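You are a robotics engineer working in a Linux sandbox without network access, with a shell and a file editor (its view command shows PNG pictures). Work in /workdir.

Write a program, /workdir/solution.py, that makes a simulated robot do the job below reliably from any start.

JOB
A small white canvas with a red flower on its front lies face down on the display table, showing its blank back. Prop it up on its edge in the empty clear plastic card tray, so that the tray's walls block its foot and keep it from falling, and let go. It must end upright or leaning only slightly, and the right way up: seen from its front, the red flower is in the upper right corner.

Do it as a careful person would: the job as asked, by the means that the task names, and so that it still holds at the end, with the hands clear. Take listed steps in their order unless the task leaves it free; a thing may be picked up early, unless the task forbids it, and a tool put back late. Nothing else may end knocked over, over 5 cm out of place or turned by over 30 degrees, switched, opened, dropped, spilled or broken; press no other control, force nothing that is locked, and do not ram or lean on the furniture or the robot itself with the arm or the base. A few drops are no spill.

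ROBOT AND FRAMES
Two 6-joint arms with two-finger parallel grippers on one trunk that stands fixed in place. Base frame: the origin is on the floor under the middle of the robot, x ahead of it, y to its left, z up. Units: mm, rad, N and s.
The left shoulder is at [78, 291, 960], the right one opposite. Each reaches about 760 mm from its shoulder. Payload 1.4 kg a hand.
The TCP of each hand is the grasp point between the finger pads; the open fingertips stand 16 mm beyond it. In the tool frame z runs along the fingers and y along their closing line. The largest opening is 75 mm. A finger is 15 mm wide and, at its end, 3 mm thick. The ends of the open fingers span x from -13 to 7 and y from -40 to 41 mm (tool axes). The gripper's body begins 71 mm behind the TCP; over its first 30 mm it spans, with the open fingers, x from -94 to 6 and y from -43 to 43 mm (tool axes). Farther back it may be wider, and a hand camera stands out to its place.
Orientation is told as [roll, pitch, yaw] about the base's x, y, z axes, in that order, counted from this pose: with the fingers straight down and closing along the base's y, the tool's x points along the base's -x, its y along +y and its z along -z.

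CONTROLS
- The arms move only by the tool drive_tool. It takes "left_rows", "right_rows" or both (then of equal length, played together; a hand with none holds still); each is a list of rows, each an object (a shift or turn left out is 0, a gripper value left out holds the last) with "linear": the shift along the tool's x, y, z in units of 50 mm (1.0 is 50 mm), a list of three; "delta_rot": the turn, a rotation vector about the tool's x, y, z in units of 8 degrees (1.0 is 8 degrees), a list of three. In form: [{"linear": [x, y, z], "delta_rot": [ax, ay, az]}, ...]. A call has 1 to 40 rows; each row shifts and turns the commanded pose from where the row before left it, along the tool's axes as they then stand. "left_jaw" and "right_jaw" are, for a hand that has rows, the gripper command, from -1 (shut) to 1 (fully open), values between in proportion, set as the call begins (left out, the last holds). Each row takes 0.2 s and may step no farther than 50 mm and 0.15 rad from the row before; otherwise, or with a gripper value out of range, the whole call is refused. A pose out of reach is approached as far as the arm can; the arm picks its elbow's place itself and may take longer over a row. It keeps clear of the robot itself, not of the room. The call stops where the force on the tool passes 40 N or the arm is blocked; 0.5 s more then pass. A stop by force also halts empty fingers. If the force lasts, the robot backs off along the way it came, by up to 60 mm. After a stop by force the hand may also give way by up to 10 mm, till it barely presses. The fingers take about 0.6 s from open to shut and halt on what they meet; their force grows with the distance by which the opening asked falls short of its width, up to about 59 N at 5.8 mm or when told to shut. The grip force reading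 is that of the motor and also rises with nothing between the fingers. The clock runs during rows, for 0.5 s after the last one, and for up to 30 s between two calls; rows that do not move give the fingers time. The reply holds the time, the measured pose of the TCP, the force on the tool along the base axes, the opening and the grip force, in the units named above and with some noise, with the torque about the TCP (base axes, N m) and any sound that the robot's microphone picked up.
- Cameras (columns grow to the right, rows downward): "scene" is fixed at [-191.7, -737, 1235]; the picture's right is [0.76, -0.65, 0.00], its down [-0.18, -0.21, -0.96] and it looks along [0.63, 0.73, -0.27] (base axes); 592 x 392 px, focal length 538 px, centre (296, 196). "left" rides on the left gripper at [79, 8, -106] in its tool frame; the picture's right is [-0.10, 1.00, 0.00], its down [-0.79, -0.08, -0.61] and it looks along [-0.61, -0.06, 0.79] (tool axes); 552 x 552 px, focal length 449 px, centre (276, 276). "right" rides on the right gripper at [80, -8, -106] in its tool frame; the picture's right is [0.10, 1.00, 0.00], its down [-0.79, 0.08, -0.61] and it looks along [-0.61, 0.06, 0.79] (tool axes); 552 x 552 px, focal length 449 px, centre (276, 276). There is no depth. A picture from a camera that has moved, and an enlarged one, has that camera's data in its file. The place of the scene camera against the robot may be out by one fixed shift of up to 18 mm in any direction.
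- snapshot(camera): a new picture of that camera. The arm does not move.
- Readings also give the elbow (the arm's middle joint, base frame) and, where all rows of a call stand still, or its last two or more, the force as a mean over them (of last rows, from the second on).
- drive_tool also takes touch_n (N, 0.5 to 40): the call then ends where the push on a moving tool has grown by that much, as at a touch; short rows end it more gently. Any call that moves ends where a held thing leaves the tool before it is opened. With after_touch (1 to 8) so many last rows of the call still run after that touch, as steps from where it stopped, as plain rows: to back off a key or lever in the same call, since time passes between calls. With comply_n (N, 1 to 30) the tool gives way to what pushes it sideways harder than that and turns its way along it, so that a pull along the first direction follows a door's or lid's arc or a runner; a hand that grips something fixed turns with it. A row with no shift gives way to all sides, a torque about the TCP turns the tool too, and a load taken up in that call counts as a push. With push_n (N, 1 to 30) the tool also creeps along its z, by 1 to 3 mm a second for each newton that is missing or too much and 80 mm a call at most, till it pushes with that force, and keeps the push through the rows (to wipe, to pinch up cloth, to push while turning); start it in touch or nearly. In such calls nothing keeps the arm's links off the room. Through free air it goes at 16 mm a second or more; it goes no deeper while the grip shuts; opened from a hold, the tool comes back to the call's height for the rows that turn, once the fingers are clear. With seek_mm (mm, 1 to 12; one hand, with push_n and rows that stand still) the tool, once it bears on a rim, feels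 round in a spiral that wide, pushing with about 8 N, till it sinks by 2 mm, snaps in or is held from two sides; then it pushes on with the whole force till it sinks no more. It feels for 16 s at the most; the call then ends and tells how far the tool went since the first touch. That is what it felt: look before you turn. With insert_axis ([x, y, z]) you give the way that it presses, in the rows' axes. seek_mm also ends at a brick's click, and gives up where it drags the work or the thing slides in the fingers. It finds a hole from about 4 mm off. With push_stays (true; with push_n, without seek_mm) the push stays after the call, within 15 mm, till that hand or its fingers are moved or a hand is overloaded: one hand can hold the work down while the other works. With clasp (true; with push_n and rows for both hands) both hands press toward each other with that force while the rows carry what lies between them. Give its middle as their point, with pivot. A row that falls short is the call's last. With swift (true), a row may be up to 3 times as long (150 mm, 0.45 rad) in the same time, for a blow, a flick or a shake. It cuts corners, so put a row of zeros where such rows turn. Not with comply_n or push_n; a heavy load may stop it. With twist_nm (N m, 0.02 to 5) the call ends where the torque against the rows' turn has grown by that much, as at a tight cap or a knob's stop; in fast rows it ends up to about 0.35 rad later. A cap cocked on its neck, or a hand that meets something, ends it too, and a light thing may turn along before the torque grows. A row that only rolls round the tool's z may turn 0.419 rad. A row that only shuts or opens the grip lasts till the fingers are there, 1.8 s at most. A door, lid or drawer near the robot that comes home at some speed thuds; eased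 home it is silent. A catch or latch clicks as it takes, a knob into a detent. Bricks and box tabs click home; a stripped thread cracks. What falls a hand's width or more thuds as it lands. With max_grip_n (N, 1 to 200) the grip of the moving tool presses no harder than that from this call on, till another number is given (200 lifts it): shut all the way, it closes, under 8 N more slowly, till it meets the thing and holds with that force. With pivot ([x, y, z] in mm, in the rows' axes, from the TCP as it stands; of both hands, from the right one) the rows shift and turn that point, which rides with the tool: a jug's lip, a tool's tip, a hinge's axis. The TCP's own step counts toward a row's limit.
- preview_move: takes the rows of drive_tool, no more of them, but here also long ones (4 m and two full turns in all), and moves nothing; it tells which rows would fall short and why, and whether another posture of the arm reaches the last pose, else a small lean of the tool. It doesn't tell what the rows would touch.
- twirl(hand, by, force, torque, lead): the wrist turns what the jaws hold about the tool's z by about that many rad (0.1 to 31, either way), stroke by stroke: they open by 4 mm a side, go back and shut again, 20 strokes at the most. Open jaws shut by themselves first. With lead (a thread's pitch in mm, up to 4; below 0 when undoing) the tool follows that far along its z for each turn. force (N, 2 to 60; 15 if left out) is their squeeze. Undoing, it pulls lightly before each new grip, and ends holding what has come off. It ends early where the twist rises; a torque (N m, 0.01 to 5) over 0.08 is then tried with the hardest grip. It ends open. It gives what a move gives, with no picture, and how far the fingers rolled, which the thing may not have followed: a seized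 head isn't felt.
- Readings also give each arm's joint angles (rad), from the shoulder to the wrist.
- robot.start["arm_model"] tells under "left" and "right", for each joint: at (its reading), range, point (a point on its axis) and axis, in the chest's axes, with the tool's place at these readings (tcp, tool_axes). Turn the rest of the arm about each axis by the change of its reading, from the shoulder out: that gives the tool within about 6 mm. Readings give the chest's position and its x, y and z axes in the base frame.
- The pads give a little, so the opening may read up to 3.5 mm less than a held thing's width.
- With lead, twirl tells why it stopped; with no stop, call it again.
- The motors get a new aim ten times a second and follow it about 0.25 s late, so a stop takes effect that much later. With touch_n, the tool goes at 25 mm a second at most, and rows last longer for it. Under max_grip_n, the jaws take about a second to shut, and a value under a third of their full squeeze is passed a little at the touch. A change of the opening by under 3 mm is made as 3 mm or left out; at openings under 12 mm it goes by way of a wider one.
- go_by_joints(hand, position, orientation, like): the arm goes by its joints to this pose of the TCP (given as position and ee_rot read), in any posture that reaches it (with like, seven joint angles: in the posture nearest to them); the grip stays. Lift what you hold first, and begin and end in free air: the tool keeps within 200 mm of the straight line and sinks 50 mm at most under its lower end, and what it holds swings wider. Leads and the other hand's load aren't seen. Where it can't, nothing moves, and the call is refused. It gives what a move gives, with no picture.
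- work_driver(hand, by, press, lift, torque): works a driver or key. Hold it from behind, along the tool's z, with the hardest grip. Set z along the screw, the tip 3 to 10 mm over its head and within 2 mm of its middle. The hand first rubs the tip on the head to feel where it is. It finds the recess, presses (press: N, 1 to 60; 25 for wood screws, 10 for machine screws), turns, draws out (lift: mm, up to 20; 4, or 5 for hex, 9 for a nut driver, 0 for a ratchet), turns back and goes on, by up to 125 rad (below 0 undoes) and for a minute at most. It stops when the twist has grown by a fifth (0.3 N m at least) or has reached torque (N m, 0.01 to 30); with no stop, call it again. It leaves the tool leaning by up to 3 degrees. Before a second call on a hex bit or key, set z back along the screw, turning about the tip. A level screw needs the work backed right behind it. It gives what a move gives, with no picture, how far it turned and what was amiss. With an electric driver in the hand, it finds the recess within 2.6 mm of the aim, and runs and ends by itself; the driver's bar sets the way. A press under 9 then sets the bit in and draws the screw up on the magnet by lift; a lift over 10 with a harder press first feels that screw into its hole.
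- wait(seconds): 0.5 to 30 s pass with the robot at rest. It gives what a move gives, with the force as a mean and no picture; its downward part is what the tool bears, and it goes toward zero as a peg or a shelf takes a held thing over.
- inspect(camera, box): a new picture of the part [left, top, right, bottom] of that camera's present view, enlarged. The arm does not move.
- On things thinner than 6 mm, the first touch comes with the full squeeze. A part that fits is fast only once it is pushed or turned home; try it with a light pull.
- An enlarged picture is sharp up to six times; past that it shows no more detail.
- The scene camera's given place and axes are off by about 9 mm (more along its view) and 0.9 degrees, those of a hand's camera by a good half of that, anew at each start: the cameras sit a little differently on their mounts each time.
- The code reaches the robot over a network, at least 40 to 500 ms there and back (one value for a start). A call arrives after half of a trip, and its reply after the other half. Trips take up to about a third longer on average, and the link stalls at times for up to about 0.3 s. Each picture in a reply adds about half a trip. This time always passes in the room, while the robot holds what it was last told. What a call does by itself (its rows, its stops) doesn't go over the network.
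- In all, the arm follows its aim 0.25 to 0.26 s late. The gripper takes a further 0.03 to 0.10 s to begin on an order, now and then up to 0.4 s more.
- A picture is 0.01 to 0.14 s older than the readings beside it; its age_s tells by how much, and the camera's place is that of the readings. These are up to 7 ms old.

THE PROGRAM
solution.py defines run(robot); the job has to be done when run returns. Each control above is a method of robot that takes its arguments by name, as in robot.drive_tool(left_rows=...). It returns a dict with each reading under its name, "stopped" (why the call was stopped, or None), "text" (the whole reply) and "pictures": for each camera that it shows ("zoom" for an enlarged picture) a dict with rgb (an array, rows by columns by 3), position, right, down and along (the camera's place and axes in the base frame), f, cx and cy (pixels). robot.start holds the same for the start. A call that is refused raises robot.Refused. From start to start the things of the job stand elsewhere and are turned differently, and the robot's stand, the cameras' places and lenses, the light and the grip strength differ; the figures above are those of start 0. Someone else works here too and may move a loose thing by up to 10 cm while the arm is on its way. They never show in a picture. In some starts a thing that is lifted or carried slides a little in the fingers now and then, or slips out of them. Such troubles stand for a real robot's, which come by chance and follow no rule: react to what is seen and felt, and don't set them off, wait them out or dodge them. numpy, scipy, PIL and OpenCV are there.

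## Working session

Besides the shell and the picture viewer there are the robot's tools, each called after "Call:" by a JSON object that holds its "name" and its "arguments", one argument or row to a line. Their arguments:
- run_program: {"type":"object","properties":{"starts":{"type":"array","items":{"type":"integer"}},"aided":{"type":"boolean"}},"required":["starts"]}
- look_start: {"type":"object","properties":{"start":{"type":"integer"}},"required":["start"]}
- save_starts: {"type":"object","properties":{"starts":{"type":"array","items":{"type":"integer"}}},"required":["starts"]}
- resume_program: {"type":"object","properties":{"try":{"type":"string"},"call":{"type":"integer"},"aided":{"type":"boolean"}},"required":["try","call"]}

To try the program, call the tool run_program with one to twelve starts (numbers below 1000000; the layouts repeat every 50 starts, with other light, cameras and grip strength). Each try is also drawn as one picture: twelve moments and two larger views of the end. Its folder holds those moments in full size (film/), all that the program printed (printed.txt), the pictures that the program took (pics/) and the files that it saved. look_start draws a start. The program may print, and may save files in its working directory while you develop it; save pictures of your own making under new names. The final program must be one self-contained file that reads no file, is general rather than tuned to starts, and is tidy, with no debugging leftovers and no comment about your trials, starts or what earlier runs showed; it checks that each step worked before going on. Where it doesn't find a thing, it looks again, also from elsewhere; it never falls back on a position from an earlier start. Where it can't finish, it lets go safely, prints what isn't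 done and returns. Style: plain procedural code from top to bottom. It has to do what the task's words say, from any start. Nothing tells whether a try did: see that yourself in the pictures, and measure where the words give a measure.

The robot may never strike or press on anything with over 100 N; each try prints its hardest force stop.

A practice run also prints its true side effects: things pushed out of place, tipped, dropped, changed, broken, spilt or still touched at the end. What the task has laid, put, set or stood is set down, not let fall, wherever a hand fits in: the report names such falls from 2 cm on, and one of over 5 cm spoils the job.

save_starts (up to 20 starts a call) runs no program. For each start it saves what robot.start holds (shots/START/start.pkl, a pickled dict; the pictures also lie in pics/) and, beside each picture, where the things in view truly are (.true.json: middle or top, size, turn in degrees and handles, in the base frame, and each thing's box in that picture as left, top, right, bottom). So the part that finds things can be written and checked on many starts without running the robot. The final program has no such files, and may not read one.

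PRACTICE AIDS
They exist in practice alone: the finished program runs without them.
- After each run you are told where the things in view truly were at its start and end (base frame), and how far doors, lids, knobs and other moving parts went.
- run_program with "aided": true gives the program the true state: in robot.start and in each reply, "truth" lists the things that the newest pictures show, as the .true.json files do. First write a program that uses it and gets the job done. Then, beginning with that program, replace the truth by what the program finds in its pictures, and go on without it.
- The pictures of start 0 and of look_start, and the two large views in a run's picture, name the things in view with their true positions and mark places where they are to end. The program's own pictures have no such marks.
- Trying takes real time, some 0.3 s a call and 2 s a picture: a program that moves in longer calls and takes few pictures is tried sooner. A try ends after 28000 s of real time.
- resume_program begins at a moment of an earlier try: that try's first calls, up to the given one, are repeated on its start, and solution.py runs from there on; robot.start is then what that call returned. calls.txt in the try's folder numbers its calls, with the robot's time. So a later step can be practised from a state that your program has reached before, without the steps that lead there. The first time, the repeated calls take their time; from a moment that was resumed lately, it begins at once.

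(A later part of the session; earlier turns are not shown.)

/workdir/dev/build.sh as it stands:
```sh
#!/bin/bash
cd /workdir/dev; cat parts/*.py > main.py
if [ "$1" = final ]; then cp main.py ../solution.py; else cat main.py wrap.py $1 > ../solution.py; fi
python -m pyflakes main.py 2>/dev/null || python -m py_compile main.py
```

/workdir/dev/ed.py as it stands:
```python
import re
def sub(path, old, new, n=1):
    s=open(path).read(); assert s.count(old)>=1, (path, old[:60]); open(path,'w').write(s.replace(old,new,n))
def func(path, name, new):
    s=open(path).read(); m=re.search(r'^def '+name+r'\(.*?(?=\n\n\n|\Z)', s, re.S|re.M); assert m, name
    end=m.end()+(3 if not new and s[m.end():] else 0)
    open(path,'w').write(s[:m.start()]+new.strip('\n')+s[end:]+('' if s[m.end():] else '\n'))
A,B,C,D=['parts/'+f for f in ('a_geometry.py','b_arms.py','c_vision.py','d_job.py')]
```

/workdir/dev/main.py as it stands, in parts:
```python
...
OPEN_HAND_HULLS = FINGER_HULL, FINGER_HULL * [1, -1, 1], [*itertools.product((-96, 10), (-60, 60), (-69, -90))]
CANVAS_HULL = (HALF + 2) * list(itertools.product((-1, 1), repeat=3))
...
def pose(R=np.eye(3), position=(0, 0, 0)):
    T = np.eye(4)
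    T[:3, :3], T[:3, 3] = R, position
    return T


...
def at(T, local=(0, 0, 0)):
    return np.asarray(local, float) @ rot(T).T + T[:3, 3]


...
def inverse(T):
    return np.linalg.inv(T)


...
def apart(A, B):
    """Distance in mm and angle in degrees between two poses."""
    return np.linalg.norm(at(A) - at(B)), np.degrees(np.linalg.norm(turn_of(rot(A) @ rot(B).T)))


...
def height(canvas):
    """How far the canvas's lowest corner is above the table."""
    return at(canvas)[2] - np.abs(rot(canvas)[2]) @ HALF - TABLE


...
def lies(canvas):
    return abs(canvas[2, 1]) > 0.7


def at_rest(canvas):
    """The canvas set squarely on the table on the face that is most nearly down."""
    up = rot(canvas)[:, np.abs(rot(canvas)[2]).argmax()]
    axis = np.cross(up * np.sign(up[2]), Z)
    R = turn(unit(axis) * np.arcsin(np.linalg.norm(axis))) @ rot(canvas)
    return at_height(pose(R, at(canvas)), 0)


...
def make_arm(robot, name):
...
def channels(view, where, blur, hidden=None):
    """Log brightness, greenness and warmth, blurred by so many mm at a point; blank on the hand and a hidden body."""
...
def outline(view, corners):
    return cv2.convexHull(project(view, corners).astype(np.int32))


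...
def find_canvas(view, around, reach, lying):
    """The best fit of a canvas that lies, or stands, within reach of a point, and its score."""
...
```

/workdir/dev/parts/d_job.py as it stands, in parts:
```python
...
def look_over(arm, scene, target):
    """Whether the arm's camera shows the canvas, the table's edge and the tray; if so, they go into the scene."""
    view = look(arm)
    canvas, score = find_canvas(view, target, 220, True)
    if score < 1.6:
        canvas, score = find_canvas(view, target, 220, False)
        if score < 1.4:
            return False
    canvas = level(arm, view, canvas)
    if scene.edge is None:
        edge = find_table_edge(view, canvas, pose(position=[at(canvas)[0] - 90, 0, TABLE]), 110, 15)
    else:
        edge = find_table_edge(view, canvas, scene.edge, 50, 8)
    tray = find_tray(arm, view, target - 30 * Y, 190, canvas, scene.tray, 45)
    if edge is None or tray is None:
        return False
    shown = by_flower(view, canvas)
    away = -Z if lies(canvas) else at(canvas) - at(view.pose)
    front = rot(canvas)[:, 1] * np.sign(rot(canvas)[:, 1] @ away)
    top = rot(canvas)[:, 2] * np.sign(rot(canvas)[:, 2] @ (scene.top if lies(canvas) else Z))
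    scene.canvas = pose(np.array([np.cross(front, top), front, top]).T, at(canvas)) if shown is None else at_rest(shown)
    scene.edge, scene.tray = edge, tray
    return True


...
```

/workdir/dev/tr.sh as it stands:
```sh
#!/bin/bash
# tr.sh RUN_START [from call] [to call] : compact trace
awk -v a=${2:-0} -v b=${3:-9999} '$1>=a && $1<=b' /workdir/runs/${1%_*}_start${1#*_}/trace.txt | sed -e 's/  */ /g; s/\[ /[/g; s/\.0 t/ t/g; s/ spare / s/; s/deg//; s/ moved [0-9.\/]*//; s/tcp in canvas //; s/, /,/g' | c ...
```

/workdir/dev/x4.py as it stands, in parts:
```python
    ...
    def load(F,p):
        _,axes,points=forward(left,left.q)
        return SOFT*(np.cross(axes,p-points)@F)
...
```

```bash
cd /workdir/runs; grep "left the tool" */trace.txt | grep SETBACK | cut -c1-260; for r in $(grep -l "left the tool" */trace.txt); do n=$(grep SETBACK $r | grep "left the tool" | head -1 | awk '{print $1}'); echo == $r $n; awk -v n=$n '$1>=n-8 && $1<=n+12' $r | grep -v "> \|chose" | cut -c1-190 | head -32; tail -1 $r; done
```

```text
027_start5/trace.txt: 52 125.9   SETBACK stopped in row 14 (right hand): the held thing left the tool; the commanded pose is now the measured one ['do_job', 'set_into_tray', 'carry', 'go', 'drive']  C=[300, -18, 75] y-7.0 t113 T=[640, -105, 785] y88.0 t0
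037_start11/trace.txt: 63 150.0   SETBACK stopped in row 5 (right hand): the held thing left the tool; the commanded pose is now the measured one ['do_job', 'place', 'carry_to_spot', 'carry', 'go', 'drive']  C=[597, -11, 801] y-177.0 t0 T=[661, -154, 785] y90.
== 012_start1/trace.txt
  1   2.4   go r [ 471.1  -83.3 1010.1] err [3.3 0.3 1.1] 0.7deg spare 7 w75.1  C=[593, 81, 752] y180.0 t90
  2   2.4   FIT C [599.6 89.1 751.8 hx1.1 upy- t0.7] score 1.98 moved 6.0/1.3 |  C=[593, 81, 752] y180.0 t90 T=[608, -35, 785] y9.0 t0
  2   2.4   level [597.0 87.7 752.5 hx1.1 upy- t0.0] tilt [-0.3  0.6  0. ] offset [0.  0.  2.9]
  3   2.4    FIT T [613.5 -29.6 741.5 hx8.9 upz+ t1.1] score 1.13 moved 5.1/1.4 |  C=[593, 81, 752] y180.0 t90 T=[608, -35, 785] y9.0 t0
  4   8.8    go l [488.8  99.1 844.8] err [-1.8  1.7 -1.7] 0.3deg spare 30 w75.1  C=[593, 81, 752] y180.0 t90
  5   8.8    FIT C [584.0 89.0 749.3 hx91.6 upy- t7.8] score 1.49 moved 98.3/8.6 |  C=[593, 81, 752] y180.0 t90 T=[608, -35, 785] y9.0 t0
  5   8.8    level [595.8 89.6 752.5 hx91.6 upy- t0.0] tilt [ 0.4 -7.7 -0. ] offset [  0.    0.  -10.7]
  5   8.8    EDGE [538.3 82.0 740.0 hx7.5 upz+ t0.0] 0.22 inset 58.0
  7  18.6    go l [669.7 114.4 802.6] err [ 0.4 -3.6  9.3] 0.8deg spare 5 w0.0  C=[593, 81, 752] y180.0 t90
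  8  20.5    go l [669.7 114.4 767.6] err [ 0.4  1.2 -5. ] 0.4deg spare 7 w0.0  C=[593, 81, 752] y180.0 t90
  9  21.7    go l [669.7 114.4 767.6] err [ -4.2  -1.4 -10.5] 0.8deg spare 7 w0.0  C=[593, 81, 752] y180.0 t90
 10  22.9    go l [669.7 114.4 767.6] err [-2.6  1.6 -4.8] 0.9deg spare 7 w0.0  C=[593, 81, 752] y180.0 t90
 11  23.9    go l [669.7 114.4 767.6] err [-0.7  0.2  0.1] 0.4deg spare 7 w0.0  C=[593, 81, 752] y180.0 t90
 12  27.1    go l [628.1 109.  767.6] err [2.8 0.8 6.6] 1.0deg spare 16 w0.0  C=[593, 81, 752] y180.0 t90
 80 135.6  end cpu 8.011248671  C=[576, 65, 801] y-170.0 t0 T=[611, -41, 785] y10.0 t0
== 027_start5/trace.txt 52
 44 109.8    go r [621.1  30.8 841.2] err [-0.6 -0.6  0.3] 0.4deg spare 26 w24.4  C=[650, 37, 812] y-178.0 t0
 45 109.8    FIT C [656.9 31.7 814.6 hx1.5 upz+ t0.5] score 1.89 moved 1.9/0.4 |  C=[650, 37, 812] y-178.0 t0 T=[640, -105, 785] y88.0 t0
 45 109.8    held h 12.9 tcp in canvas [-36.8  -0.   26.5] dip 1.9 corr [-2.5 -0.1  1.1] [31.  -9.2 -9.7]
 46 112.9     go r [620.   30.7 823.5] err [0.2 3.5 5.4] 0.6deg spare 26 w24.4  C=[652, 38, 802] y-178.0 t1
 47 112.9     FIT C [658.9 33.2 804.1 hx1.7 upz+ t0.8] score 1.83 moved 3.3/0.6 |  C=[652, 38, 802] y-178.0 t1 T=[640, -105, 785] y88.0 t0
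 47 112.9     held h 2.3 tcp in canvas [-38.3  -0.   25.3] dip 2.5 corr [-2.4 -0.1  1.2] [ 31.1 -11.6  -9.7]
 49 118.8    go r [639.9  32.6 844. ] err [1.  0.1 3.4] 0.3deg spare 15 w51.5  C=[653, 39, 801] y-178.0 t0
 52 125.9    !! stopped in row 14 (right hand): the held thing left the tool; the commanded pose is now the measured one {'heard': 'thud'}
 52 125.9   SETBACK stopped in row 14 (right hand): the held thing left the tool; the commanded pose is now the measured one ['do_job', 'set_into_tray', 'carry', 'go', 'drive']  C=[300, -18,
 54 130.6    go r [ 565.5   32.  1024.2] err [ 0.5  0.9 -0. ] 0.3deg spare 22 w42.0  C=[301, -15, 77] y-3.0 t114
 55 132.4    go r [ 522.5   30.6 1052.4] err [-0.4  1.6 -0.9] 0.3deg spare 24 w42.0  C=[301, -15, 77] y-3.0 t114
 57 137.8   go r [ 380. -350. 1000.] err [ 1.  -1.   1.1] 0.1deg spare 28 w75.0  C=[301, -15, 77] y-3.0 t114
 59 141.8   go l [ 380.  350. 1000.] err [ 0.8 -0.5 -3.7] 0.8deg spare 28 w75.0  C=[301, -15, 77] y-3.0 t114
 60 143.2    go l [ 380.  350. 1000.] err [-1.8 -2.1 -1.3] 0.8deg spare 28 w75.0  C=[301, -15, 77] y-3.0 t114
 61 146.0    go r [ 469.7 -118.3 1006.3] err [ 0.7  1.7 -0.5] 0.5deg spare 9 w75.0  C=[301, -15, 77] y-3.0 t114
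 62 146.0    FIT C [758.6 -227.3 773.6 hx-91.0 upy- t6.3] score 1.47 moved 91.2/83.0 |  C=[301, -15, 77] y-3.0 t114 T=[640, -105, 785] y88.0 t0
 62 146.0    FIT C [814.7 -184.1 785.4 hx-1.0 upz+ t3.1] score 1.64 moved 18.9/3.2 |  C=[301, -15, 77] y-3.0 t114 T=[640, -105, 785] y88.0 t0
 62 146.0    level [805.4 -191.8 801.0 hx-1.0 upz+ t0.0] tilt [-1.9  2.3 -0. ] offset [ 0.   0.  27.2]
 62 146.0    EDGE [624.5 -195.0 740.0 hx2.0 upz+ t0.0] inset 180.9
 62 146.0     FIT T [671.9 -103.3 739.8 hx89.4 upz+ t1.6] score 0.57 moved 19.5/2.1 |  C=[301, -15, 77] y-3.0 t114 T=[640, -105, 785] y88.0 t0
 63 146.0     FIT T [675.1 -103.3 735.8 hx88.8 upz+ t2.3] score 0.64 moved 5.1/1.0 |  C=[301, -15, 77] y-3.0 t114 T=[640, -105, 785] y88.0 t0
 64 146.0     FIT T [679.8 -103.2 731.1 hx88.4 upz+ t2.4] score 0.66 moved 6.7/0.4 |  C=[301, -15, 77] y-3.0 t114 T=[640, -105, 785] y88.0 t0
 64 146.0    flower None
123 280.0  end cpu 41.964414136  C=[301, -15, 77] y-3.0 t114 T=[640, -105, 785] y88.0 t0
== 037_start11/trace.txt 63
 55 137.6     go r [603.9 -12.1 859. ] err [-0.2  2.7  5.4] 0.5deg spare 21 w24.1  C=[600, -14, 801] y-176.0 t0
 56 137.6     FIT C [609.2 -10.3 802.6 hx4.2 upz+ t0.9] score 1.94 moved 1.4/0.5 |  C=[600, -14, 801] y-176.0 t0 T=[661, -154, 785] y90.0 t0
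 56 137.6     held h 1.3 tcp in canvas [-5.2  0.1 61.8] dip 34.9 corr [ 1.9  0.1 -0.5] [10.2  1.9 -1.3]
 58 141.8    go r [603.3 -10.7 842. ] err [-0.8  0.7 -0.7] 0.2deg spare 21 w52.4  C=[600, -13, 801] y-176.0 t0
 61 147.0    go r [602.4 -10.  866.3] err [0.5 1.1 1.2] 0.1deg spare 21 w24.5  C=[598, -14, 804] y-176.0 t1
 62 147.0    FIT C [607.0 -10.8 805.6 hx4.1 upz+ t1.1] score 1.84 moved 21.9/0.4 |  C=[598, -14, 804] y-176.0 t1 T=[661, -154, 785] y90.0 t0
 62 147.0    held h 4.4 tcp in canvas [-3.7  0.2 61.9] dip 35.2 corr [ 1.5  0.  -0.6] [10.3  0.3 -1.3]
 63 150.0    !! stopped in row 5 (right hand): the held thing left the tool; the commanded pose is now the measured one {}
 63 150.0   SETBACK stopped in row 5 (right hand): the held thing left the tool; the commanded pose is now the measured one ['do_job', 'place', 'carry_to_spot', 'carry', 'go', 'drive']  C=[5
 65 154.6    go r [556.8 -13.9 960.9] err [ 0.1 -1.  -0.9] 0.2deg spare 22 w42.2  C=[597, -11, 801] y-177.0 t0
 66 156.5    go r [486.8 -13.9 995.9] err [-0.3 -0.2  0.2] 0.2deg spare 27 w42.2  C=[597, -11, 801] y-177.0 t0
 68 160.9   go r [ 380. -350. 1000.] err [-1.4 -2.   0.5] 0.4deg spare 28 w75.1  C=[597, -11, 801] y-177.0 t0
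 70 164.7   go l [ 380.  350. 1000.] err [-0.1  0.2 -4.3] 0.5deg spare 28 w74.8  C=[597, -11, 801] y-177.0 t0
 71 165.9    go l [ 380.  350. 1000.] err [-0.5  0.7  1.4] 0.2deg spare 28 w74.8  C=[597, -11, 801] y-177.0 t0
 72 168.5    go r [ 475.3 -117.9 1006.4] err [-1.3  0.9 -1.7] 0.4deg spare 8 w75.1  C=[597, -11, 801] y-177.0 t0
 73 168.5    FIT C [673.6 93.0 765.2 hx88.8 upy- t8.7] score 0.90 moved 22.4/49.8 |  C=[597, -11, 801] y-177.0 t0 T=[661, -154, 785] y90.0 t0
 73 168.5    FIT C [593.9 -4.6 798.1 hx6.7 upz+ t0.9] score 1.93 moved 7.3/1.6 |  C=[597, -11, 801] y-177.0 t0 T=[661, -154, 785] y90.0 t0
 73 168.5    level [594.9 -1.4 801.0 hx6.7 upz+ t0.0] tilt [ 0.9 -0.3 -0. ] offset [0.  0.  0.5]
 73 168.5    EDGE [546.9 -2.6 740.0 hx3.4 upz+ t0.0] inset 48.0
 73 168.5     FIT T [663.7 -141.3 743.7 hx94.5 upz+ t0.5] score 1.13 moved 4.1/9.5 |  C=[597, -11, 801] y-177.0 t0 T=[661, -154, 785] y90.0 t0
 74 168.5     FIT T [664.0 -142.2 743.0 hx93.6 upz+ t0.2] score 1.14 moved 1.2/1.1 |  C=[597, -11, 801] y-177.0 t0 T=[661, -154, 785] y90.0 t0
 74 168.5    flower None
 75 174.8    go r [ 380. -350. 1000.] err [ 0.4 -0.5  0.5] 0.3deg spare 28 w75.1  C=[597, -11, 801] y-177.0 t0
120 256.0  end cpu 63.643969576  C=[655, -153, 805] y-98.0 t15 T=[660, -155, 785] y85.0 t0
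```

```bash
cd /workdir/dev; cat > k14.py <<'E'
import sys,pickle,glob,os
from main import *
np.set_printoptions(precision=2,suppress=True,linewidth=200)
rows=[]
for d in sorted(glob.glob('/workdir/runs/0[2-4]*_start*')):
    if not os.path.exists(d+'/log.pkl'): continue
    try: L=pickle.load(open(d+'/log.pkl','rb'))
    except Exception: continue
    for e in L:
        if e[0]!='fit' or len(e)<10 or e[2]!='C' or e[3].f>600 or e[4][1]<1.3 or 'C' not in e[6] or len(e[5])<3: continue
        v=e[3]; T=e[4][0]; v.blind=getattr(v,'blind',[])
        true=np.linalg.norm(at(T)-e[6]['C']['centre'])<45
        im=channels(v,at(T),1.0)
        m=cv2.fillConvexPoly(np.zeros(im.shape[:2],np.uint8),outline(v,at(T,CANVAS_HULL*0.9)),1)>0
        if m.sum()<10: continue
        inside=np.nanmedian(im[m],0); allm=np.nanmedian(im.reshape(-1,3),0); top=np.nanquantile(im[...,0],0.98)
        rows.append((d.split('/')[-1],e[1],true,lies(T),e[4][1],height(at_rest(T))+at(T)[2]-at(at_rest(T))[2],apart(T,at_rest(T))[1],*(inside-allm),*inside[1:],inside[0]-top))
A=np.array([r[2:] for r in rows],float)
for lie in (1,0):
    t=A[(A[:,0]==1)&(A[:,1]==lie)][:,2:]; print('lying' if lie else 'standing',len(t)); print(np.quantile(t,[0,.02,.5,.98,1],axis=0))
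for r in rows:
    if not r[2]: print(r[:2],np.array(r[3:],float))
E
python k14.py
```

```text
lying 754
[[  1.37 -27.69   0.     0.07  -0.03  -0.02  -0.09  -0.07  -0.53]
 [  1.63 -15.74   0.04   0.16  -0.03   0.04  -0.05  -0.02  -0.39]
 [  1.98   0.03   0.31   0.43  -0.02   0.11  -0.01   0.1   -0.18]
 [  2.    17.21   5.04   0.63  -0.     0.16   0.03   0.22  -0.1 ]
 [  2.    28.19  15.01   0.71   0.01   0.19   0.04   0.27  -0.03]]
standing 49
[[ 1.48 -8.49  0.04 -0.17 -0.02  0.01 -0.07 -0.   -0.66]
 [ 1.5  -8.09  0.1  -0.16 -0.02  0.04 -0.07  0.03 -0.65]
 [ 1.91  0.26  1.13  0.43 -0.01  0.08 -0.02  0.12 -0.19]
 [ 2.   15.93  3.46  0.58 -0.    0.13 -0.    0.23 -0.16]
 [ 2.   21.31  3.81  0.59  0.01  0.13  0.    0.23 -0.16]]
('026_start21', 90) [ 0.    1.83 23.82  6.59  0.26 -0.02  0.11 -0.05  0.15 -0.37]
('026_start33', 96) [  0.     1.39 -88.15   3.6    0.45   0.     0.05   0.01   0.06  -0.21]
('026_start34', 89) [ 0.    1.85  1.38  2.84  0.26 -0.02  0.09 -0.02  0.04 -0.2 ]
('026_start34', 93) [ 1.    1.38 24.42  2.78  0.13 -0.01  0.15 -0.02  0.12 -0.43]
('026_start34', 93) [ 0.    1.93 10.76  3.72  0.39 -0.01  0.09 -0.02  0.06 -0.17]
('026_start34', 97) [  0.     1.52 -39.58   2.86   0.48   0.     0.04  -0.02   0.05  -0.16]
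('026_start34', 105) [  0.     1.55 -20.71   5.82   0.16  -0.     0.06  -0.01   0.02  -0.27]
('026_start34', 118) [  1.     1.33 -36.66   7.67   0.18  -0.01   0.13  -0.02   0.1   -0.42]
('026_start34', 122) [ 0.    1.59 36.24  6.55  0.44 -0.    0.05 -0.02  0.05 -0.09]
('026_start34', 130) [ 0.    1.58 -5.88  0.43  0.29 -0.01  0.08 -0.02  0.05 -0.14]
('026_start34', 143) [ 1.    1.31 -9.    8.41  0.19 -0.01  0.12 -0.02  0.1  -0.42]
('026_start34', 147) [ 0.    1.77  3.15  4.74  0.45 -0.    0.05 -0.02  0.05 -0.12]
('026_start34', 155) [ 1.    1.4  26.58  4.    0.39  0.02 -0.17  0.01 -0.2  -0.03]
('026_start34', 178) [ 1.    1.43 27.75  3.74  0.38  0.02 -0.17  0.01 -0.2  -0.03]
('026_start34', 178) [ 0.    1.72  7.87  0.74  0.31 -0.01  0.08 -0.02  0.05 -0.11]
('026_start6', 94) [ 0.    1.61 36.87  7.59  0.18 -0.    0.02  0.    0.06 -0.49]
('027_start36', 18) [  1.     1.53 -58.91   3.05   0.71   0.     0.02  -0.02   0.09  -0.24]
('027_start5', 62) [ 1.    1.47 21.09  6.34  0.1  -0.03  0.07 -0.03  0.08 -0.48]
('027_start5', 62) [  0.     1.64 -15.64   3.05   0.29  -0.02   0.05  -0.02   0.05  -0.3 ]
('027_start5', 74) [  0.     1.65 -16.02   2.28   0.28  -0.02   0.05  -0.02   0.05  -0.31]
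('027_start5', 106) [ 0.    1.36 -3.11  2.12  0.35 -0.02  0.03 -0.02  0.04 -0.23]
('030_start64', 7) [ 1.    1.52 -7.39  5.22  0.49 -0.    0.05 -0.02  0.04 -0.22]
('030_start70', 83) [ 1.    1.68 -7.48  5.97  0.32 -0.02  0.11 -0.04  0.08 -0.41]
('030_start70', 88) [  1.     1.68 -23.11   5.74   0.36  -0.01   0.13  -0.03   0.11  -0.43]
('030_start74', 85) [ 1.    1.58 -4.93  3.36  0.31 -0.02  0.1  -0.09  0.25 -0.38]
('030_start74', 111) [ 1.    1.55 -3.82  3.25  0.29 -0.02  0.11 -0.09  0.26 -0.38]
('030_start74', 139) [ 1.    1.63 -6.5   3.39  0.31 -0.02  0.09 -0.09  0.24 -0.38]
('030_start74', 149) [ 1.    1.56 -5.89  3.7   0.31 -0.02  0.1  -0.09  0.25 -0.38]
('046_start211', 88) [ 0.    1.87 -9.61  3.27  0.5  -0.01  0.07 -0.01  0.01 -0.04]
('046_start211', 108) [  0.     1.88 -15.85   8.1    0.5   -0.01   0.07  -0.01   0.01  -0.04]
('046_start233', 39) [  1.     1.47 -48.78   3.31   0.46  -0.    -0.04  -0.02   0.13  -0.23]
```

```bash
cd /workdir/dev; cat > k15.py <<'E'
import sys,pickle,glob,os,json
from main import *
from PIL import Image
np.set_printoptions(precision=2,suppress=True,linewidth=200)
st=pickle.load(open('/workdir/shots/1/start.pkl','rb'))
part=int(sys.argv[1]); k=0
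for d in sorted(glob.glob('/workdir/runs/0[2-4]*_start*'),reverse=True):
    if not os.path.exists(d+'/log.pkl'): continue
    k+=1
    if k%2!=part: continue
    try: L=pickle.load(open(d+'/log.pkl','rb'))
    except Exception: continue
    cam={e[1]:e[2]['camera'] for e in L if e[0]=='pic'}
    arms={}
    for name in ('left','right'):
        p=json.load(open(f'{d}/pics/000_{name}.json')); p['rgb']=np.array(Image.open(f'{d}/pics/000_{name}.png').convert('RGB'))
        S=dict(st); S['pictures']=dict(st['pictures']); q=dict(st['pictures'][name]); q.update(rgb=p['rgb'],f=p['f'],cx=p['cx'],cy=p['cy']); S['pictures'][name]=q
        arms[name]=make_arm(SimpleNamespace(start=S),name)
    done=set(); seen=set()
    for e in L:
        if e[0]!='fit' or len(e)<10 or e[2]!='C' or e[3].f>600 or 'C' not in e[6] or e[1] in done: continue
        v=e[3]
        if np.degrees(np.arcsin(-v.pose[2,2]))<45 or at(v.pose)[2]<1000: continue
        done.add(e[1]); C=e[6]['C']
        key=(tuple((at(v.pose)/40).round()),tuple((np.array(C['centre'])/10).round()))
        if key in seen: continue
        seen.add(key)
        if C['centre'][2]<770 and C['centre'][2]>700 and int(d.split('/')[-1][:3])<37: continue
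        H=v.pose@inverse(arms[cam[e[1]]].camera); v.blind=[outline(v,at(H,h)) for h in OPEN_HAND_HULLS]
        o=''
        for lying in (True,False):
            T,s=find_canvas(v,np.array([630,-35,740.]),220,lying)
            o+=f' {"L" if lying else "S"} {s:.2f} d{np.linalg.norm(at(T)-C["centre"]):.0f} h{height(T):.0f} t{apart(T,at_rest(T))[1]:.0f}'
        print('lie' if C['centre'][2]<770 else 'std',d.split('/')[-1],e[1],cam[e[1]][0],int(C['centre'][2]),o,flush=True)
E
(python k15.py 0 > /tmp/k15_0.txt & python k15.py 1 > /tmp/k15_1.txt; wait); cat /tmp/k15_?.txt | sort | grep ^std; cat /tmp/k15_?.txt | grep ^lie | awk '{print $7, $12, $0}' | sort -n | head -12;  echo; cat /tmp/k15_?.txt | grep ^lie | awk '{print $12, $0}' | sort -rn | head -8; cat /tmp/k15_?.txt | grep -c ^lie
```

```text
0
```

```bash
cd /workdir/dev; sed -i 's/if np.degrees(np.arcsin(-v.pose\[2,2\]))<45 or at(v.pose)\[2\]<1000: continue/if np.degrees(np.arcsin(-v.pose[2,2]))<45 or at(v.pose)[2]<1000: continue/' k15.py; python - <<'E'
import pickle,numpy as np
from main import *
L=pickle.load(open('/workdir/runs/046_start211/log.pkl','rb'))
for e in L:
    if e[0]=='fit' and e[1] in(3,79): print(e[1],e[2],e[3].f,np.degrees(np.arcsin(-e[3].pose[2,2])),at(e[3].pose),len(e))
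E
```

```text
3 C 449.3 34.65516376752619 [ 380.66811998 -180.10806593 1083.98736031] 10
3 T 449.3 33.83730338644874 [ 379.96900078 -180.87476569 1081.34114026] 10
79 C 449.3 35.21071961550206 [ 377.7364586  -179.79299474 1084.15536419] 10
79 C 449.3 35.21071961550206 [ 377.7364586  -179.79299474 1084.15536419] 10
79 T 449.3 34.817786780856366 [ 378.08518674 -181.16511598 1082.8130145 ] 10
```

```bash
cd /workdir/dev; sed -i 's/if np.degrees(np.arcsin(-v.pose\[2,2\]))<45 or at(v.pose)\[2\]<1000: continue/if heading_of(v.pose[:3,2])<-42 or at(v.pose)[2]<1010: continue/' k15.py
(python k15.py 0 > /tmp/k15_0.txt & python k15.py 1 > /tmp/k15_1.txt; wait); cat /tmp/k15_?.txt | sort | grep ^std; cat /tmp/k15_?.txt | grep ^lie | awk '{print $7, $0}' | sort -n | head -12;  echo; cat /tmp/k15_?.txt | grep ^lie | awk '{print $12, $0}' | sort -rn | head -8; cat /tmp/k15_?.txt | grep -c ^lie
```

```text
std 026_start21 101 r 801  L 0.83 d132 h-1 t2 S 1.91 d43 h-0 t0
std 026_start21 123 r 801  L 0.83 d131 h1 t0 S 1.88 d44 h0 t0
std 026_start21 90 r 801  L 0.85 d174 h-3 t1 S 1.84 d53 h18 t6
std 026_start33 103 l 804  L 1.23 d202 h-17 t10 S 1.07 d257 h119 t4
std 026_start33 140 l 804  L 1.20 d198 h-10 t11 S 0.87 d89 h-29 t2
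std 026_start33 89 r 804  L 0.47 d266 h-12 t7 S 0.70 d180 h55 t12
std 026_start33 92 r 804  L 0.77 d87 h-0 t3 S 1.99 d13 h-3 t1
std 026_start33 96 l 804  L 1.15 d202 h11 t10 S 0.88 d106 h-34 t2
std 026_start33 99 r 804  L 0.85 d46 h15 t2 S 1.89 d16 h1 t0
std 026_start34 101 r 804  L 0.99 d189 h-33 t5 S 1.91 d33 h-4 t0
std 026_start34 105 l 804  L 1.02 d246 h-27 t2 S 0.79 d180 h-19 t3
std 026_start34 118 r 804  L 1.33 d212 h-49 t7 S 1.97 d34 h-2 t0
std 026_start34 122 l 804  L 0.55 d107 h24 t1 S 1.59 d88 h33 t7
std 026_start34 130 l 804  L 1.04 d235 h-18 t7 S 0.75 d224 h-4 t2
std 026_start34 171 l 804  L 1.00 d249 h-61 t6 S 1.29 d110 h-14 t1
std 026_start34 89 r 804  L 1.64 d195 h-5 t2 S 1.96 d51 h7 t2
std 026_start34 93 r 804  L 0.80 d97 h10 t3 S 1.93 d48 h7 t4
std 026_start34 97 l 804  L 1.07 d235 h0 t1 S 1.43 d83 h-42 t3
std 026_start35 94 r 804  L 1.07 d208 h-34 t4 S 1.93 d19 h-1 t2
std 026_start6 86 r 804  L 1.13 d168 h-40 t14 S 2.00 d22 h-5 t2
std 026_start6 90 r 804  L 1.09 d211 h-54 t1 S 2.00 d14 h-1 t0
std 026_start6 94 l 804  L 0.57 d202 h-13 t9 S 1.61 d77 h30 t8
std 026_start6 98 r 804  L 0.90 d158 h-2 t5 S 1.98 d13 h-1 t0
std 027_start28 87 r 804  L 1.60 d169 h-18 t6 S 1.70 d14 h2 t3
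std 030_start62 86 r 804  L 1.51 d187 h-3 t2 S 1.98 d12 h-10 t2
std 030_start70 83 r 804  L 1.68 d185 h-16 t6 S 1.94 d10 h12 t1
std 030_start70 88 r 804  L 1.73 d203 h-25 t5 S 1.95 d9 h12 t0
std 030_start70 93 l 804  L 0.58 d128 h19 t10 S 1.37 d226 h83 t1
std 030_start70 96 r 804  L 1.17 d334 h-68 t12 S 1.95 d13 h12 t0
std 030_start74 103 l 804  L 1.32 d261 h-29 t6 S 1.20 d140 h-36 t3
std 030_start74 116 r 804  L 0.93 d241 h-20 t1 S 1.90 d8 h7 t3
std 030_start74 139 r 804  L 1.63 d204 h-11 t3 S 1.94 d13 h7 t3
std 030_start74 85 r 804  L 1.58 d203 h-9 t3 S 1.95 d15 h9 t3
std 030_start74 90 r 804  L 1.07 d239 h-14 t1 S 1.90 d9 h8 t3
std 030_start74 95 l 804  L 1.42 d247 h16 t7 S 1.05 d130 h-53 t6
std 030_start74 98 r 804  L 1.16 d256 h-35 t5 S 1.90 d8 h7 t3
std 037_start11 73 r 801  L 0.76 d130 h-11 t3 S 1.93 d8 h-3 t1
std 037_start5 63 r 801  L 0.99 d195 h6 t5 S 1.94 d23 h13 t3
std 039_start133 108 r 801  L 0.98 d159 h-22 t3 S 1.94 d13 h-10 t2
std 046_start211 79 r 801  L 0.88 d182 h-25 t1 S 1.94 d6 h-1 t1
0.88 lie 027_start5 89 r 77  L 0.88 d871 h-51 t1 S 0.76 d930 h10 t2
1.02 lie 027_start5 92 l 77  L 1.02 d801 h-46 t2 S 1.26 d905 h101 t2
1.18 lie 027_start5 112 l 77  L 1.18 d803 h-35 t2 S 1.21 d902 h100 t2
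1.37 lie 027_start5 98 l 77  L 1.37 d816 h-26 t9 S 0.93 d922 h128 t2
1.56 lie 027_start5 86 r 77  L 1.56 d873 h-15 t3 S 1.50 d879 h-30 t6
1.61 lie 027_start5 62 r 77  L 1.61 d876 h-2 t3 S 1.73 d884 h-12 t3
1.63 lie 027_start5 106 r 77  L 1.63 d872 h-7 t3 S 0.85 d853 h36 t11
1.78 lie 042_start175 3 r 752  L 1.78 d4 h-4 t1 S 0.64 d99 h23 t6
1.80 lie 044_start183 3 r 752  L 1.80 d10 h-8 t2 S 0.87 d146 h89 t10
1.81 lie 042_start183 3 r 752  L 1.81 d11 h-9 t2 S 0.87 d147 h89 t10
1.81 lie 045_start183 3 r 752  L 1.81 d9 h-8 t2 S 0.80 d138 h76 t12
1.84 lie 042_start183 11 l 752  L 1.84 d27 h11 t4 S 0.53 d73 h6 t11

1.73 lie 027_start5 62 r 77  L 1.61 d876 h-2 t3 S 1.73 d884 h-12 t3
1.71 lie 045_start162 3 r 752  L 1.98 d7 h-8 t1 S 1.71 d270 h-27 t2
1.71 lie 042_start162 3 r 752  L 1.98 d7 h-8 t1 S 1.71 d270 h-27 t2
1.70 lie 044_start162 3 r 752  L 1.98 d5 h-6 t1 S 1.70 d270 h-25 t2
1.70 lie 042_start155 3 r 752  L 1.93 d22 h12 t3 S 1.70 d281 h33 t2
1.66 lie 042_start183 7 r 752  L 1.85 d8 h-8 t2 S 1.66 d277 h-13 t0
1.64 lie 045_start183 7 r 752  L 1.84 d7 h-7 t2 S 1.64 d250 h-14 t6
1.63 lie 044_start183 7 r 752  L 1.84 d8 h-8 t2 S 1.63 d250 h-17 t4
64
```

```bash
cd /workdir/dev; cat > /tmp/e.py <<'E'
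import sys; sys.path.insert(0,'/workdir/dev')
from ed import *
sub(D,'''    if score < 1.6:
        canvas, score = find_canvas(view, target, 220, False)
        if score < 1.4:
            return False
''','''    if score < 1.85:
        canvas, score = max((canvas, score), find_canvas(view, target, 220, False), key=lambda fit: fit[1])
    if score < 1.68:
        return False
''')
E
python /tmp/e.py
cat > x10.py <<'E'

FLOWER_ANGLE = 165.0
E
./build.sh x10.py
```

```text
(no output)
```

Call:
{"name": "run_program", "arguments": {
  "starts": [201,203],
  "aided": true
}}

```text
start 201: the program ran to its end; ended at 274 s after 121 calls; force stops 0; side effects: none; picture: runs/047_start201/film.png
truly, at the start (base frame, mm): red flower canvas middle [593.0, 81.0, 752.0], turned 180.0 degrees; right card tray top [608.0, -35.0, 742.0], turned 9.0 degrees; right acrylic card tray middle [608.0, -35.0, 785.0], turned 9.0 degrees; workshop flyer pad middle [693.0, 252.0, 887.0], turned -95.0 degrees; clipboard middle [697.0, 252.0, 889.0], turned -95.0 degrees; black loop flower middle [614.0, -313.0, 836.0], turned -89.0 degrees; contact card bundle middle [611.0, -189.0, 773.0], turned -104.0 degrees
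truly, at the end (base frame, mm): red flower canvas middle [572.0, 78.0, 752.0], turned -177.0 degrees; right card tray top [608.0, -35.0, 742.0], turned 9.0 degrees; black loop flower middle [614.0, -313.0, 836.0], turned -89.0 degrees; small clear bottle middle [634.0, -338.0, 789.0], turned -90.0 degrees; workshop flyer pad middle [693.0, 252.0, 887.0], turned -95.0 degrees; clipboard middle [696.0, 252.0, 889.0], turned -95.0 degrees; contact card bundle middle [611.0, -189.0, 773.0], turned -104.0 degrees; picture sign middle [664.0, -202.0, 826.0], turned -104.0 degrees; clipboard clip middle [738.0, 249.0, 1015.0], turned to -1.1 degrees (shut -3.0, open 25.0); business card stand middle [611.0, -189.0, 760.0], turned -104.0 degrees; mixed rose bunch middle [773.0, -316.0, 955.0], turned -90.0 degrees; wire easel middle [709.0, 251.0, 834.0], turned -95.0 degrees; gold-necked bottle middle [776.0, -336.0, 869.0], turned -90.0 degrees
truly, parts that move: clipboard clip turns from -3 (shut) to 25 (open) degrees: -1.1 at the start, -1.1 to -1.1 on the way, -1.1 at the end; card spinner carousel turns from 0 (shut) to 360 (open) degrees: 0 at the start, 0 to 0 on the way, 0 at the end
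Setback: the right arm fell short.
Setback while letting go: the right arm fell short.
Setback: the work is out of reach of the right arm.
Setback: the work is out of reach of the right arm.
Setback: the work is out of reach of the right arm.
Setback: the work is out of reach of the right arm.
Not done: the canvas does not stand upright in the tray.

start 203: the program ran to its end; ended at 303 s after 125 calls; force stops 0; side effects: none; picture: runs/047_start203/film.png
truly, at the start (base frame, mm): red flower canvas middle [592.0, -19.0, 752.0], turned 180.0 degrees; right card tray top [611.0, -166.0, 742.0], turned -167.0 degrees; black loop flower middle [614.0, -413.0, 836.0], turned -89.0 degrees; contact card bundle middle [611.0, -289.0, 773.0], turned -104.0 degrees; right acrylic card tray middle [611.0, -166.0, 785.0], turned -167.0 degrees; picture sign middle [664.0, -302.0, 826.0], turned -104.0 degrees; business card stand middle [611.0, -289.0, 760.0], turned -104.0 degrees; small clear bottle middle [634.0, -438.0, 789.0], turned -90.0 degrees
truly, at the end (base frame, mm): red flower canvas middle [571.0, -20.0, 752.0], turned -173.0 degrees; right card tray top [611.0, -166.0, 742.0], turned -167.0 degrees; black loop flower middle [614.0, -413.0, 836.0], turned -89.0 degrees; contact card bundle middle [611.0, -289.0, 773.0], turned -104.0 degrees; picture sign middle [664.0, -302.0, 826.0], turned -104.0 degrees; business card stand middle [611.0, -289.0, 760.0], turned -104.0 degrees; small clear bottle middle [634.0, -438.0, 789.0], turned -90.0 degrees; right acrylic card tray middle [611.0, -166.0, 785.0], turned -167.0 degrees; workshop flyer pad middle [692.0, 153.0, 886.0], turned -95.0 degrees; clipboard middle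 [695.0, 153.0, 888.0], turned -95.0 degrees; mixed rose bunch middle [773.0, -416.0, 955.0], turned -90.0 degrees; clipboard clip middle [739.0, 149.0, 1012.0], turned to -0.9 degrees (shut -3.0, open 25.0); wire easel middle [709.0, 151.0, 834.0], turned -95.0 degrees; gold-necked bottle middle [776.0, -436.0, 869.0], turned -90.0 degrees
truly, parts that move: clipboard clip turns from -3 (shut) to 25 (open) degrees: -1.1 at the start, -1.1 to -0.9 on the way, -0.9 at the end; card spinner carousel turns from 0 (shut) to 360 (open) degrees: 0 at the start, 0 to 0 on the way, 0 at the end
Setback: the right arm fell short.
Setback while letting go: the right arm fell short.
Setback: the work is out of reach of the right arm.
Setback: the work is out of reach of the right arm.
Setback: the work is out of reach of the right arm.
Setback: the work is out of reach of the right arm.
Not done: the canvas does not stand upright in the tray.
```

```bash
cd /workdir/dev; ./tr.sh 047_201 30 72 | cut -c1-200; ./tr.sh 047_203 30 45 | cut -c1-200; sed -n 28,40p ../runs/047_start201/calls.txt | cut -c1-200
```

```text
 30 75.8 go r [458.8 50.5 827.5] err [-2. 2.8 -1.2] 0.3 s12 w75.0 C=[570,78,752] y-177 t90
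 31 75.8 FIT C [565.4 81.1 754.7 hx2.4 upy- t0.4] score 1.83 | C=[570,78,752] y-177 t90 T=[608,-35,785] y9 t0
 31 75.8 FIT C [565.2 81.1 754.7 hx2.4 upy- t0.4] score 1.84 | C=[570,78,752] y-177 t90 T=[608,-35,785] y9 t0
 32 75.8 FIT C [580.2 78.0 752.2 hx5.1 upy- t0.1] score 2.00 | C=[570,78,752] y-177 t90 T=[608,-35,785] y9 t0
 33 80.5 go r [483.8 100.6 752.5] err [-3. -0.3 -0.7] 0.1 s14 w75.0 C=[570,78,752] y-177 t90
 34 81.7 jaw r 60 -> 60.1 C=[570,78,752] y-177 t90
 35 83.5 go r [518.8 100.6 752.5] err [-1.5 -0.6 -1.1] 0.3 s11 w60.1 C=[570,78,752] y-177 t90
 36 84.7 jaw r 37 -> 37.0 C=[570,78,752] y-177 t90
 37 86.3 go r [538.8 100.6 752.5] err [-1.8 0.1 1. ] 0.2 s8 w37.0 C=[570,78,752] y-177 t90
 38 87.8 jaw r 0 -> 24.5 C=[570,78,753] y-177 t90
 39 88.8 > stand_up
 40 95.2 go r [569.5 81.8 859.1] err [-0.9 2.1 -4.2] 0.5 s25 w24.5 C=[596,90,822] y-177 t1
 41 95.2 FIT C [604.2 91.7 822.7 hx5.3 upz+ t0.5] score 1.91 | C=[596,90,822] y-177 t1 T=[608,-35,785] y9 t0
 41 95.2 FIT C [603.8 92.2 823.0 hx5.3 upz+ t0.5] score 1.94 | C=[596,90,822] y-177 t1 T=[608,-35,785] y9 t0
 41 95.2 held h 21.1 [-36.2 0. 31.8] dip 4.8 corr [-0.2 -0. 2.8] [16.5 -3. -2.1]
 41 95.2 flower [604.2 91.7 822.6 hx-174.7 upz- t0.0]
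 42 103.6 go r [543.7 108.3 768.1] err [0.5 0.7 2.6] 0.9 s8 w24.5 C=[579,79,768] y-177 t88
 43 105.2 go r [540.7 107.7 754.6] err [-1. 0.9 1.6] 0.6 s7 w24.5 C=[575,78,754] y-177 t90
 43 105.2 > release
 44 107.2 jaw r 42 -> 41.4 C=[575,78,752] y-177 t90
 45 109.8 go r [480.1 108.7 755.6] err [0.1 0. -2.9] 0.3 s14 w41.4 C=[575,78,752] y-177 t90
 46 111.4 SETBACK the right arm fell short ['do_job','stand_up','release','go','drive'] C=[575,78,752] y-177 t90 T=[608,-35,785] y9 t0
 46 111.4 > let_go
 46 111.4 > release
 47 112.4 jaw r 42 -> 41.4 C=[575,78,752] y-177 t90
 49 115.3 jaw r 75 -> 74.5 C=[575,78,752] y-177 t90
 50 120.9 go r [380. -350. 1000.] err [-2.6 -2.5 2.4] 1.3 s28 w74.5 C=[575,78,752] y-177 t90
 50 120.9 > let_go
 51 121.9 jaw l 75 -> 74.8 C=[575,78,752] y-177 t90
 52 125.0 go l [380. 350. 1000.] err [1. -0.1 3.2] 0.5 s28 w74.8 C=[575,78,752] y-177 t90
 52 125.0 > do_job
 52 125.0 > survey
 53 126.2 go l [380. 350. 1000.] err [1. 0.3 2.2] 0.5 s28 w74.8 C=[575,78,752] y-177 t90
 54 128.8 go r [479.9 -144.4 1004.1] err [-3.9 -0.9 2.7] 0.7 s10 w74.5 C=[575,78,752] y-177 t90
 55 128.8 FIT C [575.2 82.6 750.1 hx4.4 upy- t0.3] score 1.98 | C=[575,78,752] y-177 t90 T=[608,-35,785] y9 t0
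 55 128.8 level [574.0 82.8 752.5 hx4.4 upy- t0.0] tilt [0. 0.3 -0. ] offset [0. 0. 2.7]
 55 128.8 EDGE [548.5 81.9 740.0 hx1.4 upz+ t0.0] inset 25.4
 55 128.8 > find_tray
 55 128.8 FIT T [609.1 -31.8 742.5 hx10.8 upz+ t0.6] score 0.99 | C=[575,78,752] y-177 t90 T=[608,-35,785] y9 t0
 56 128.8 FIT T [609.1 -31.4 742.0 hx9.4 upz+ t0.8] score 1.19 | C=[575,78,752] y-177 t90 T=[608,-35,785] y9 t0
 56 128.8 flower None
 57 136.2 go r [380. -350. 1000.] err [-2.3 -3.7 2.1] 0.8 s28 w74.5 C=[575,78,752] y-177 t90
 57 136.2 > draw_over_edge
 57 136.2 > look_from_near
 58 140.0 go l [472.2 106.5 845.3] err [-0.8 0.7 -0.3] 0.3 s27 w74.8 C=[575,78,752] y-177 t90
 59 140.0 FIT C [575.7 82.9 743.9 hx-174.6 upy- t2.5] score 1.99 | C=[575,78,752] y-177 t90 T=[608,-35,785] y9 t0
 59 140.0 FIT C [576.0 82.9 743.8 hx5.4 upy- t2.5] score 1.99 | C=[575,78,752] y-177 t90 T=[608,-35,785] y9 t0
 59 140.0 level [579.9 83.9 752.5 hx-174.6 upy- t0.0] tilt [0.5 -2.4 -0. ] offset [0. 0. 4.3]
 59 140.0 EDGE [554.0 83.4 740.0 hx2.9 upz+ t0.0] inset 25.9
 59 140.0 chose (12,np.float64(35.0),0)
 59 140.0 > pull
 60 147.2 jaw l 0 -> 0.0 C=[575,78,752] y-177 t90
 61 149.4 go l [597.3 96.7 826.9] err [-2.2 -1. -0.2] 0.4 s26 w0.0 C=[575,78,752] y-177 t90
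 62 151.0 go l [647.3 99.2 801.9] err [-0.5 -0.8 -1.3] 0.2 s19 w0.0 C=[575,78,752] y-177 t90
 63 152.8 go l [647.3 99.2 766.9] err [0.1 -0.3 0.4] 0.2 s19 w0.0 C=[575,78,752] y-177 t90
 64 154.3 go l [631.3 98.4 766.9] err [2. 1.2 0.6] 0.6 s22 w0.0 C=[572,78,752] y-177 t90
 65 157.2 go l [631.3 98.4 826.9] err [-1.3 0.5 -2.6] 0.2 s21 w0.0 C=[572,78,752] y-177 t90
 66 159.2 jaw l 75 -> 74.8 C=[572,78,752] y-177 t90
 66 159.2 > look_from_near
 67 161.8 go l [472.3 107.2 845.3] err [0. -0.7 -0.8] 0.1 s28 w74.8 C=[572,78,752] y-177 t90
 68 161.8 FIT C [575.4 83.4 752.4 hx-173.9 upy- t0.2] score 2.00 | C=[572,78,752] y-177 t90 T=[608,-35,785] y9 t0
 68 161.8 FIT C [575.5 83.4 752.4 hx6.2 upy- t0.2] score 2.00 | C=[572,78,752] y-177 t90 T=[608,-35,785] y9 t0
 68 161.8 level [575.7 83.6 752.5 hx-173.9 upy- t0.0] tilt [0.7 -2.6 -0. ] offset [0. 0. 4.2]
 68 161.8 EDGE [553.1 82.5 740.0 hx2.9 upz+ t0.0] inset 22.6
 68 161.8 > start_watching
 69 167.9 go l [500.1 322.3 985.4] err [-1.4 1. -0.2] 0.6 s8 w74.8 C=[572,78,752] y-177 t90
 70 167.9 FIT C [574.6 76.8 750.8 hx-174.6 upy- t2.2] score 1.99 | C=[572,78,752] y-177 t90 T=[608,-35,742] y9 tNone
 70 167.9 FIT C [574.6 76.8 750.8 hx5.4 upy- t2.3] score 1.99 | C=[572,78,752] y-177 t90 T=[608,-35,742] y9 tNone
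 71 167.9 FIT C [574.3 77.1 750.9 hx-174.5 upy- t2.1] score 2.00 | C=[572,78,752] y-177 t90 T=[608,-35,742] y9 tNone
 71 167.9 level [582.6 78.1 752.5 hx-174.5 upy- t0.0] tilt [0.9 -4.6 0. ] offset [0. 0. 4.1]
 71 167.9 > find_tray
 71 167.9 FIT T [620.3 -25.0 744.5 hx13.4 upz+ t0.2] score 0.77 | C=[572,78,752] y-177 t90 T=[608,-35,742] y9 tNone
 72 167.9 FIT T [623.9 -37.3 739.9 hx11.6 upz+ t0.7] score 1.01 | C=[572,78,752] y-177 t90 T=[608,-35,742] y9 tNone
 72 167.9 > plan_placing
 72 167.9 chose (1,0,0,0)
 72 167.9 > pick_up
 72 167.9 SETBACK the work is out of reach of the right arm ['do_job','pick_up','easiest'] C=[572,78,752] y-177 t90 T=[608,-35,742] y9 tNone
 72 167.9 > let_go
 30 78.4 go l [498.6 258.5 998.5] err [1.5 1.1 4.4] 0.6 s15 w74.9 C=[573,-21,752] y-176 t90
 31 78.4 FIT C [574.0 -28.9 758.1 hx3.8 upy- t2.5] score 1.93 | C=[573,-21,752] y-176 t90 T=[611,-166,785] y-167 t0
 31 78.4 FIT C [574.0 -28.9 758.1 hx3.8 upy- t2.5] score 1.94 | C=[573,-21,752] y-176 t90 T=[611,-166,785] y-167 t0
 32 78.4 FIT C [573.7 -28.3 758.3 hx4.1 upy- t2.4] score 2.00 | C=[573,-21,752] y-176 t90 T=[611,-166,785] y-167 t0
 32 78.4 level [579.5 -19.7 752.5 hx4.1 upy- t0.0] tilt [1.1 -3.4 -0. ] offset [-0. 0. 5.6]
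 32 78.4 > find_tray
 32 78.4 FIT T [618.2 -164.9 741.9 hx-166.7 upz+ t0.5] score 0.66 | C=[573,-21,752] y-176 t90 T=[611,-166,785] y-167 t0
 33 78.4 FIT T [619.4 -167.8 740.1 hx-166.1 upz+ t0.9] score 0.98 | C=[573,-21,752] y-176 t90 T=[611,-166,785] y-167 t0
 33 78.4 > plan_placing
 33 78.4 chose (1,0,0,0)
 33 78.4 > pick_up
 33 78.4 chose 10
 33 78.4 > take_bearings
 34 89.2 go r [451.2 -38.1 827.5] err [-0.3 2.7 -2.6] 2.5 s-1 w74.9 C=[573,-21,752] y-176 t90
 35 89.2 FIT C [567.6 -18.9 753.6 hx2.3 upy- t0.5] score 1.90 | C=[573,-21,752] y-176 t90 T=[611,-166,785] y-167 t0
 35 89.2 FIT C [567.5 -18.9 753.6 hx-177.7 upy- t0.5] score 1.90 | C=[573,-21,752] y-176 t90 T=[611,-166,785] y-167 t0
 36 89.2 FIT C [579.5 -20.1 752.0 hx4.0 upy- t0.0] score 2.00 | C=[573,-21,752] y-176 t90 T=[611,-166,785] y-167 t0
 37 94.1 go r [481.2 9. 752.5] err [-1.4 0.8 -1.3] 0.7 s8 w74.9 C=[573,-21,752] y-176 t90
 38 95.4 jaw r 60 -> 60.1 C=[573,-21,752] y-176 t90
 39 97.3 go r [516. 5.4 752.5] err [-0.9 -0.3 0. ] 0.5 s12 w60.1 C=[573,-21,752] y-176 t90
 40 98.5 jaw r 37 -> 36.9 C=[573,-21,752] y-176 t90
 41 100.2 go r [535.9 3.4 752.5] err [-0.9 0.3 -0.6] 0.4 s15 w36.9 C=[573,-21,752] y-176 t90
 42 101.7 jaw r 0 -> 24.4 C=[573,-20,753] y-177 t90
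 43 102.8 > stand_up
 44 109.3 go r [563.9 -16.5 859.2] err [-1.7 -0.4 -2.7] 0.8 s26 w24.4 C=[593,-12,824] y-177 t2
 45 109.3 FIT C [598.9 -10.7 824.4 hx3.6 upz+ t1.6] score 1.75 | C=[593,-12,824] y-177 t2 T=[611,-166,785] y-167 t0
 45 109.3 FIT C [598.6 -10.0 824.7 hx3.6 upz+ t1.6] score 1.76 | C=[593,-12,824] y-177 t2 T=[611,-166,785] y-167 t0
 45 109.3 held h 21.9 [-37.6 0. 31.2] dip 9.7 corr [-0.7 -0. 0.9] [11.7 0.1 -1.9]
 45 109.3 flower [598.9 -10.7 824.4 hx-176.4 upz- t1.6]
28 67.1 s inspect
29 68.8 s inspect
30 75.8 s drive_tool
31 75.9 s snapshot
32 77.3 s inspect
33 80.5 s drive_tool
34 81.7 s drive_tool
35 83.5 s drive_tool
36 84.7 s drive_tool
37 86.3 s drive_tool
38 87.8 s drive_tool
39 88.8 s drive_tool
40 95.2 s drive_tool
```

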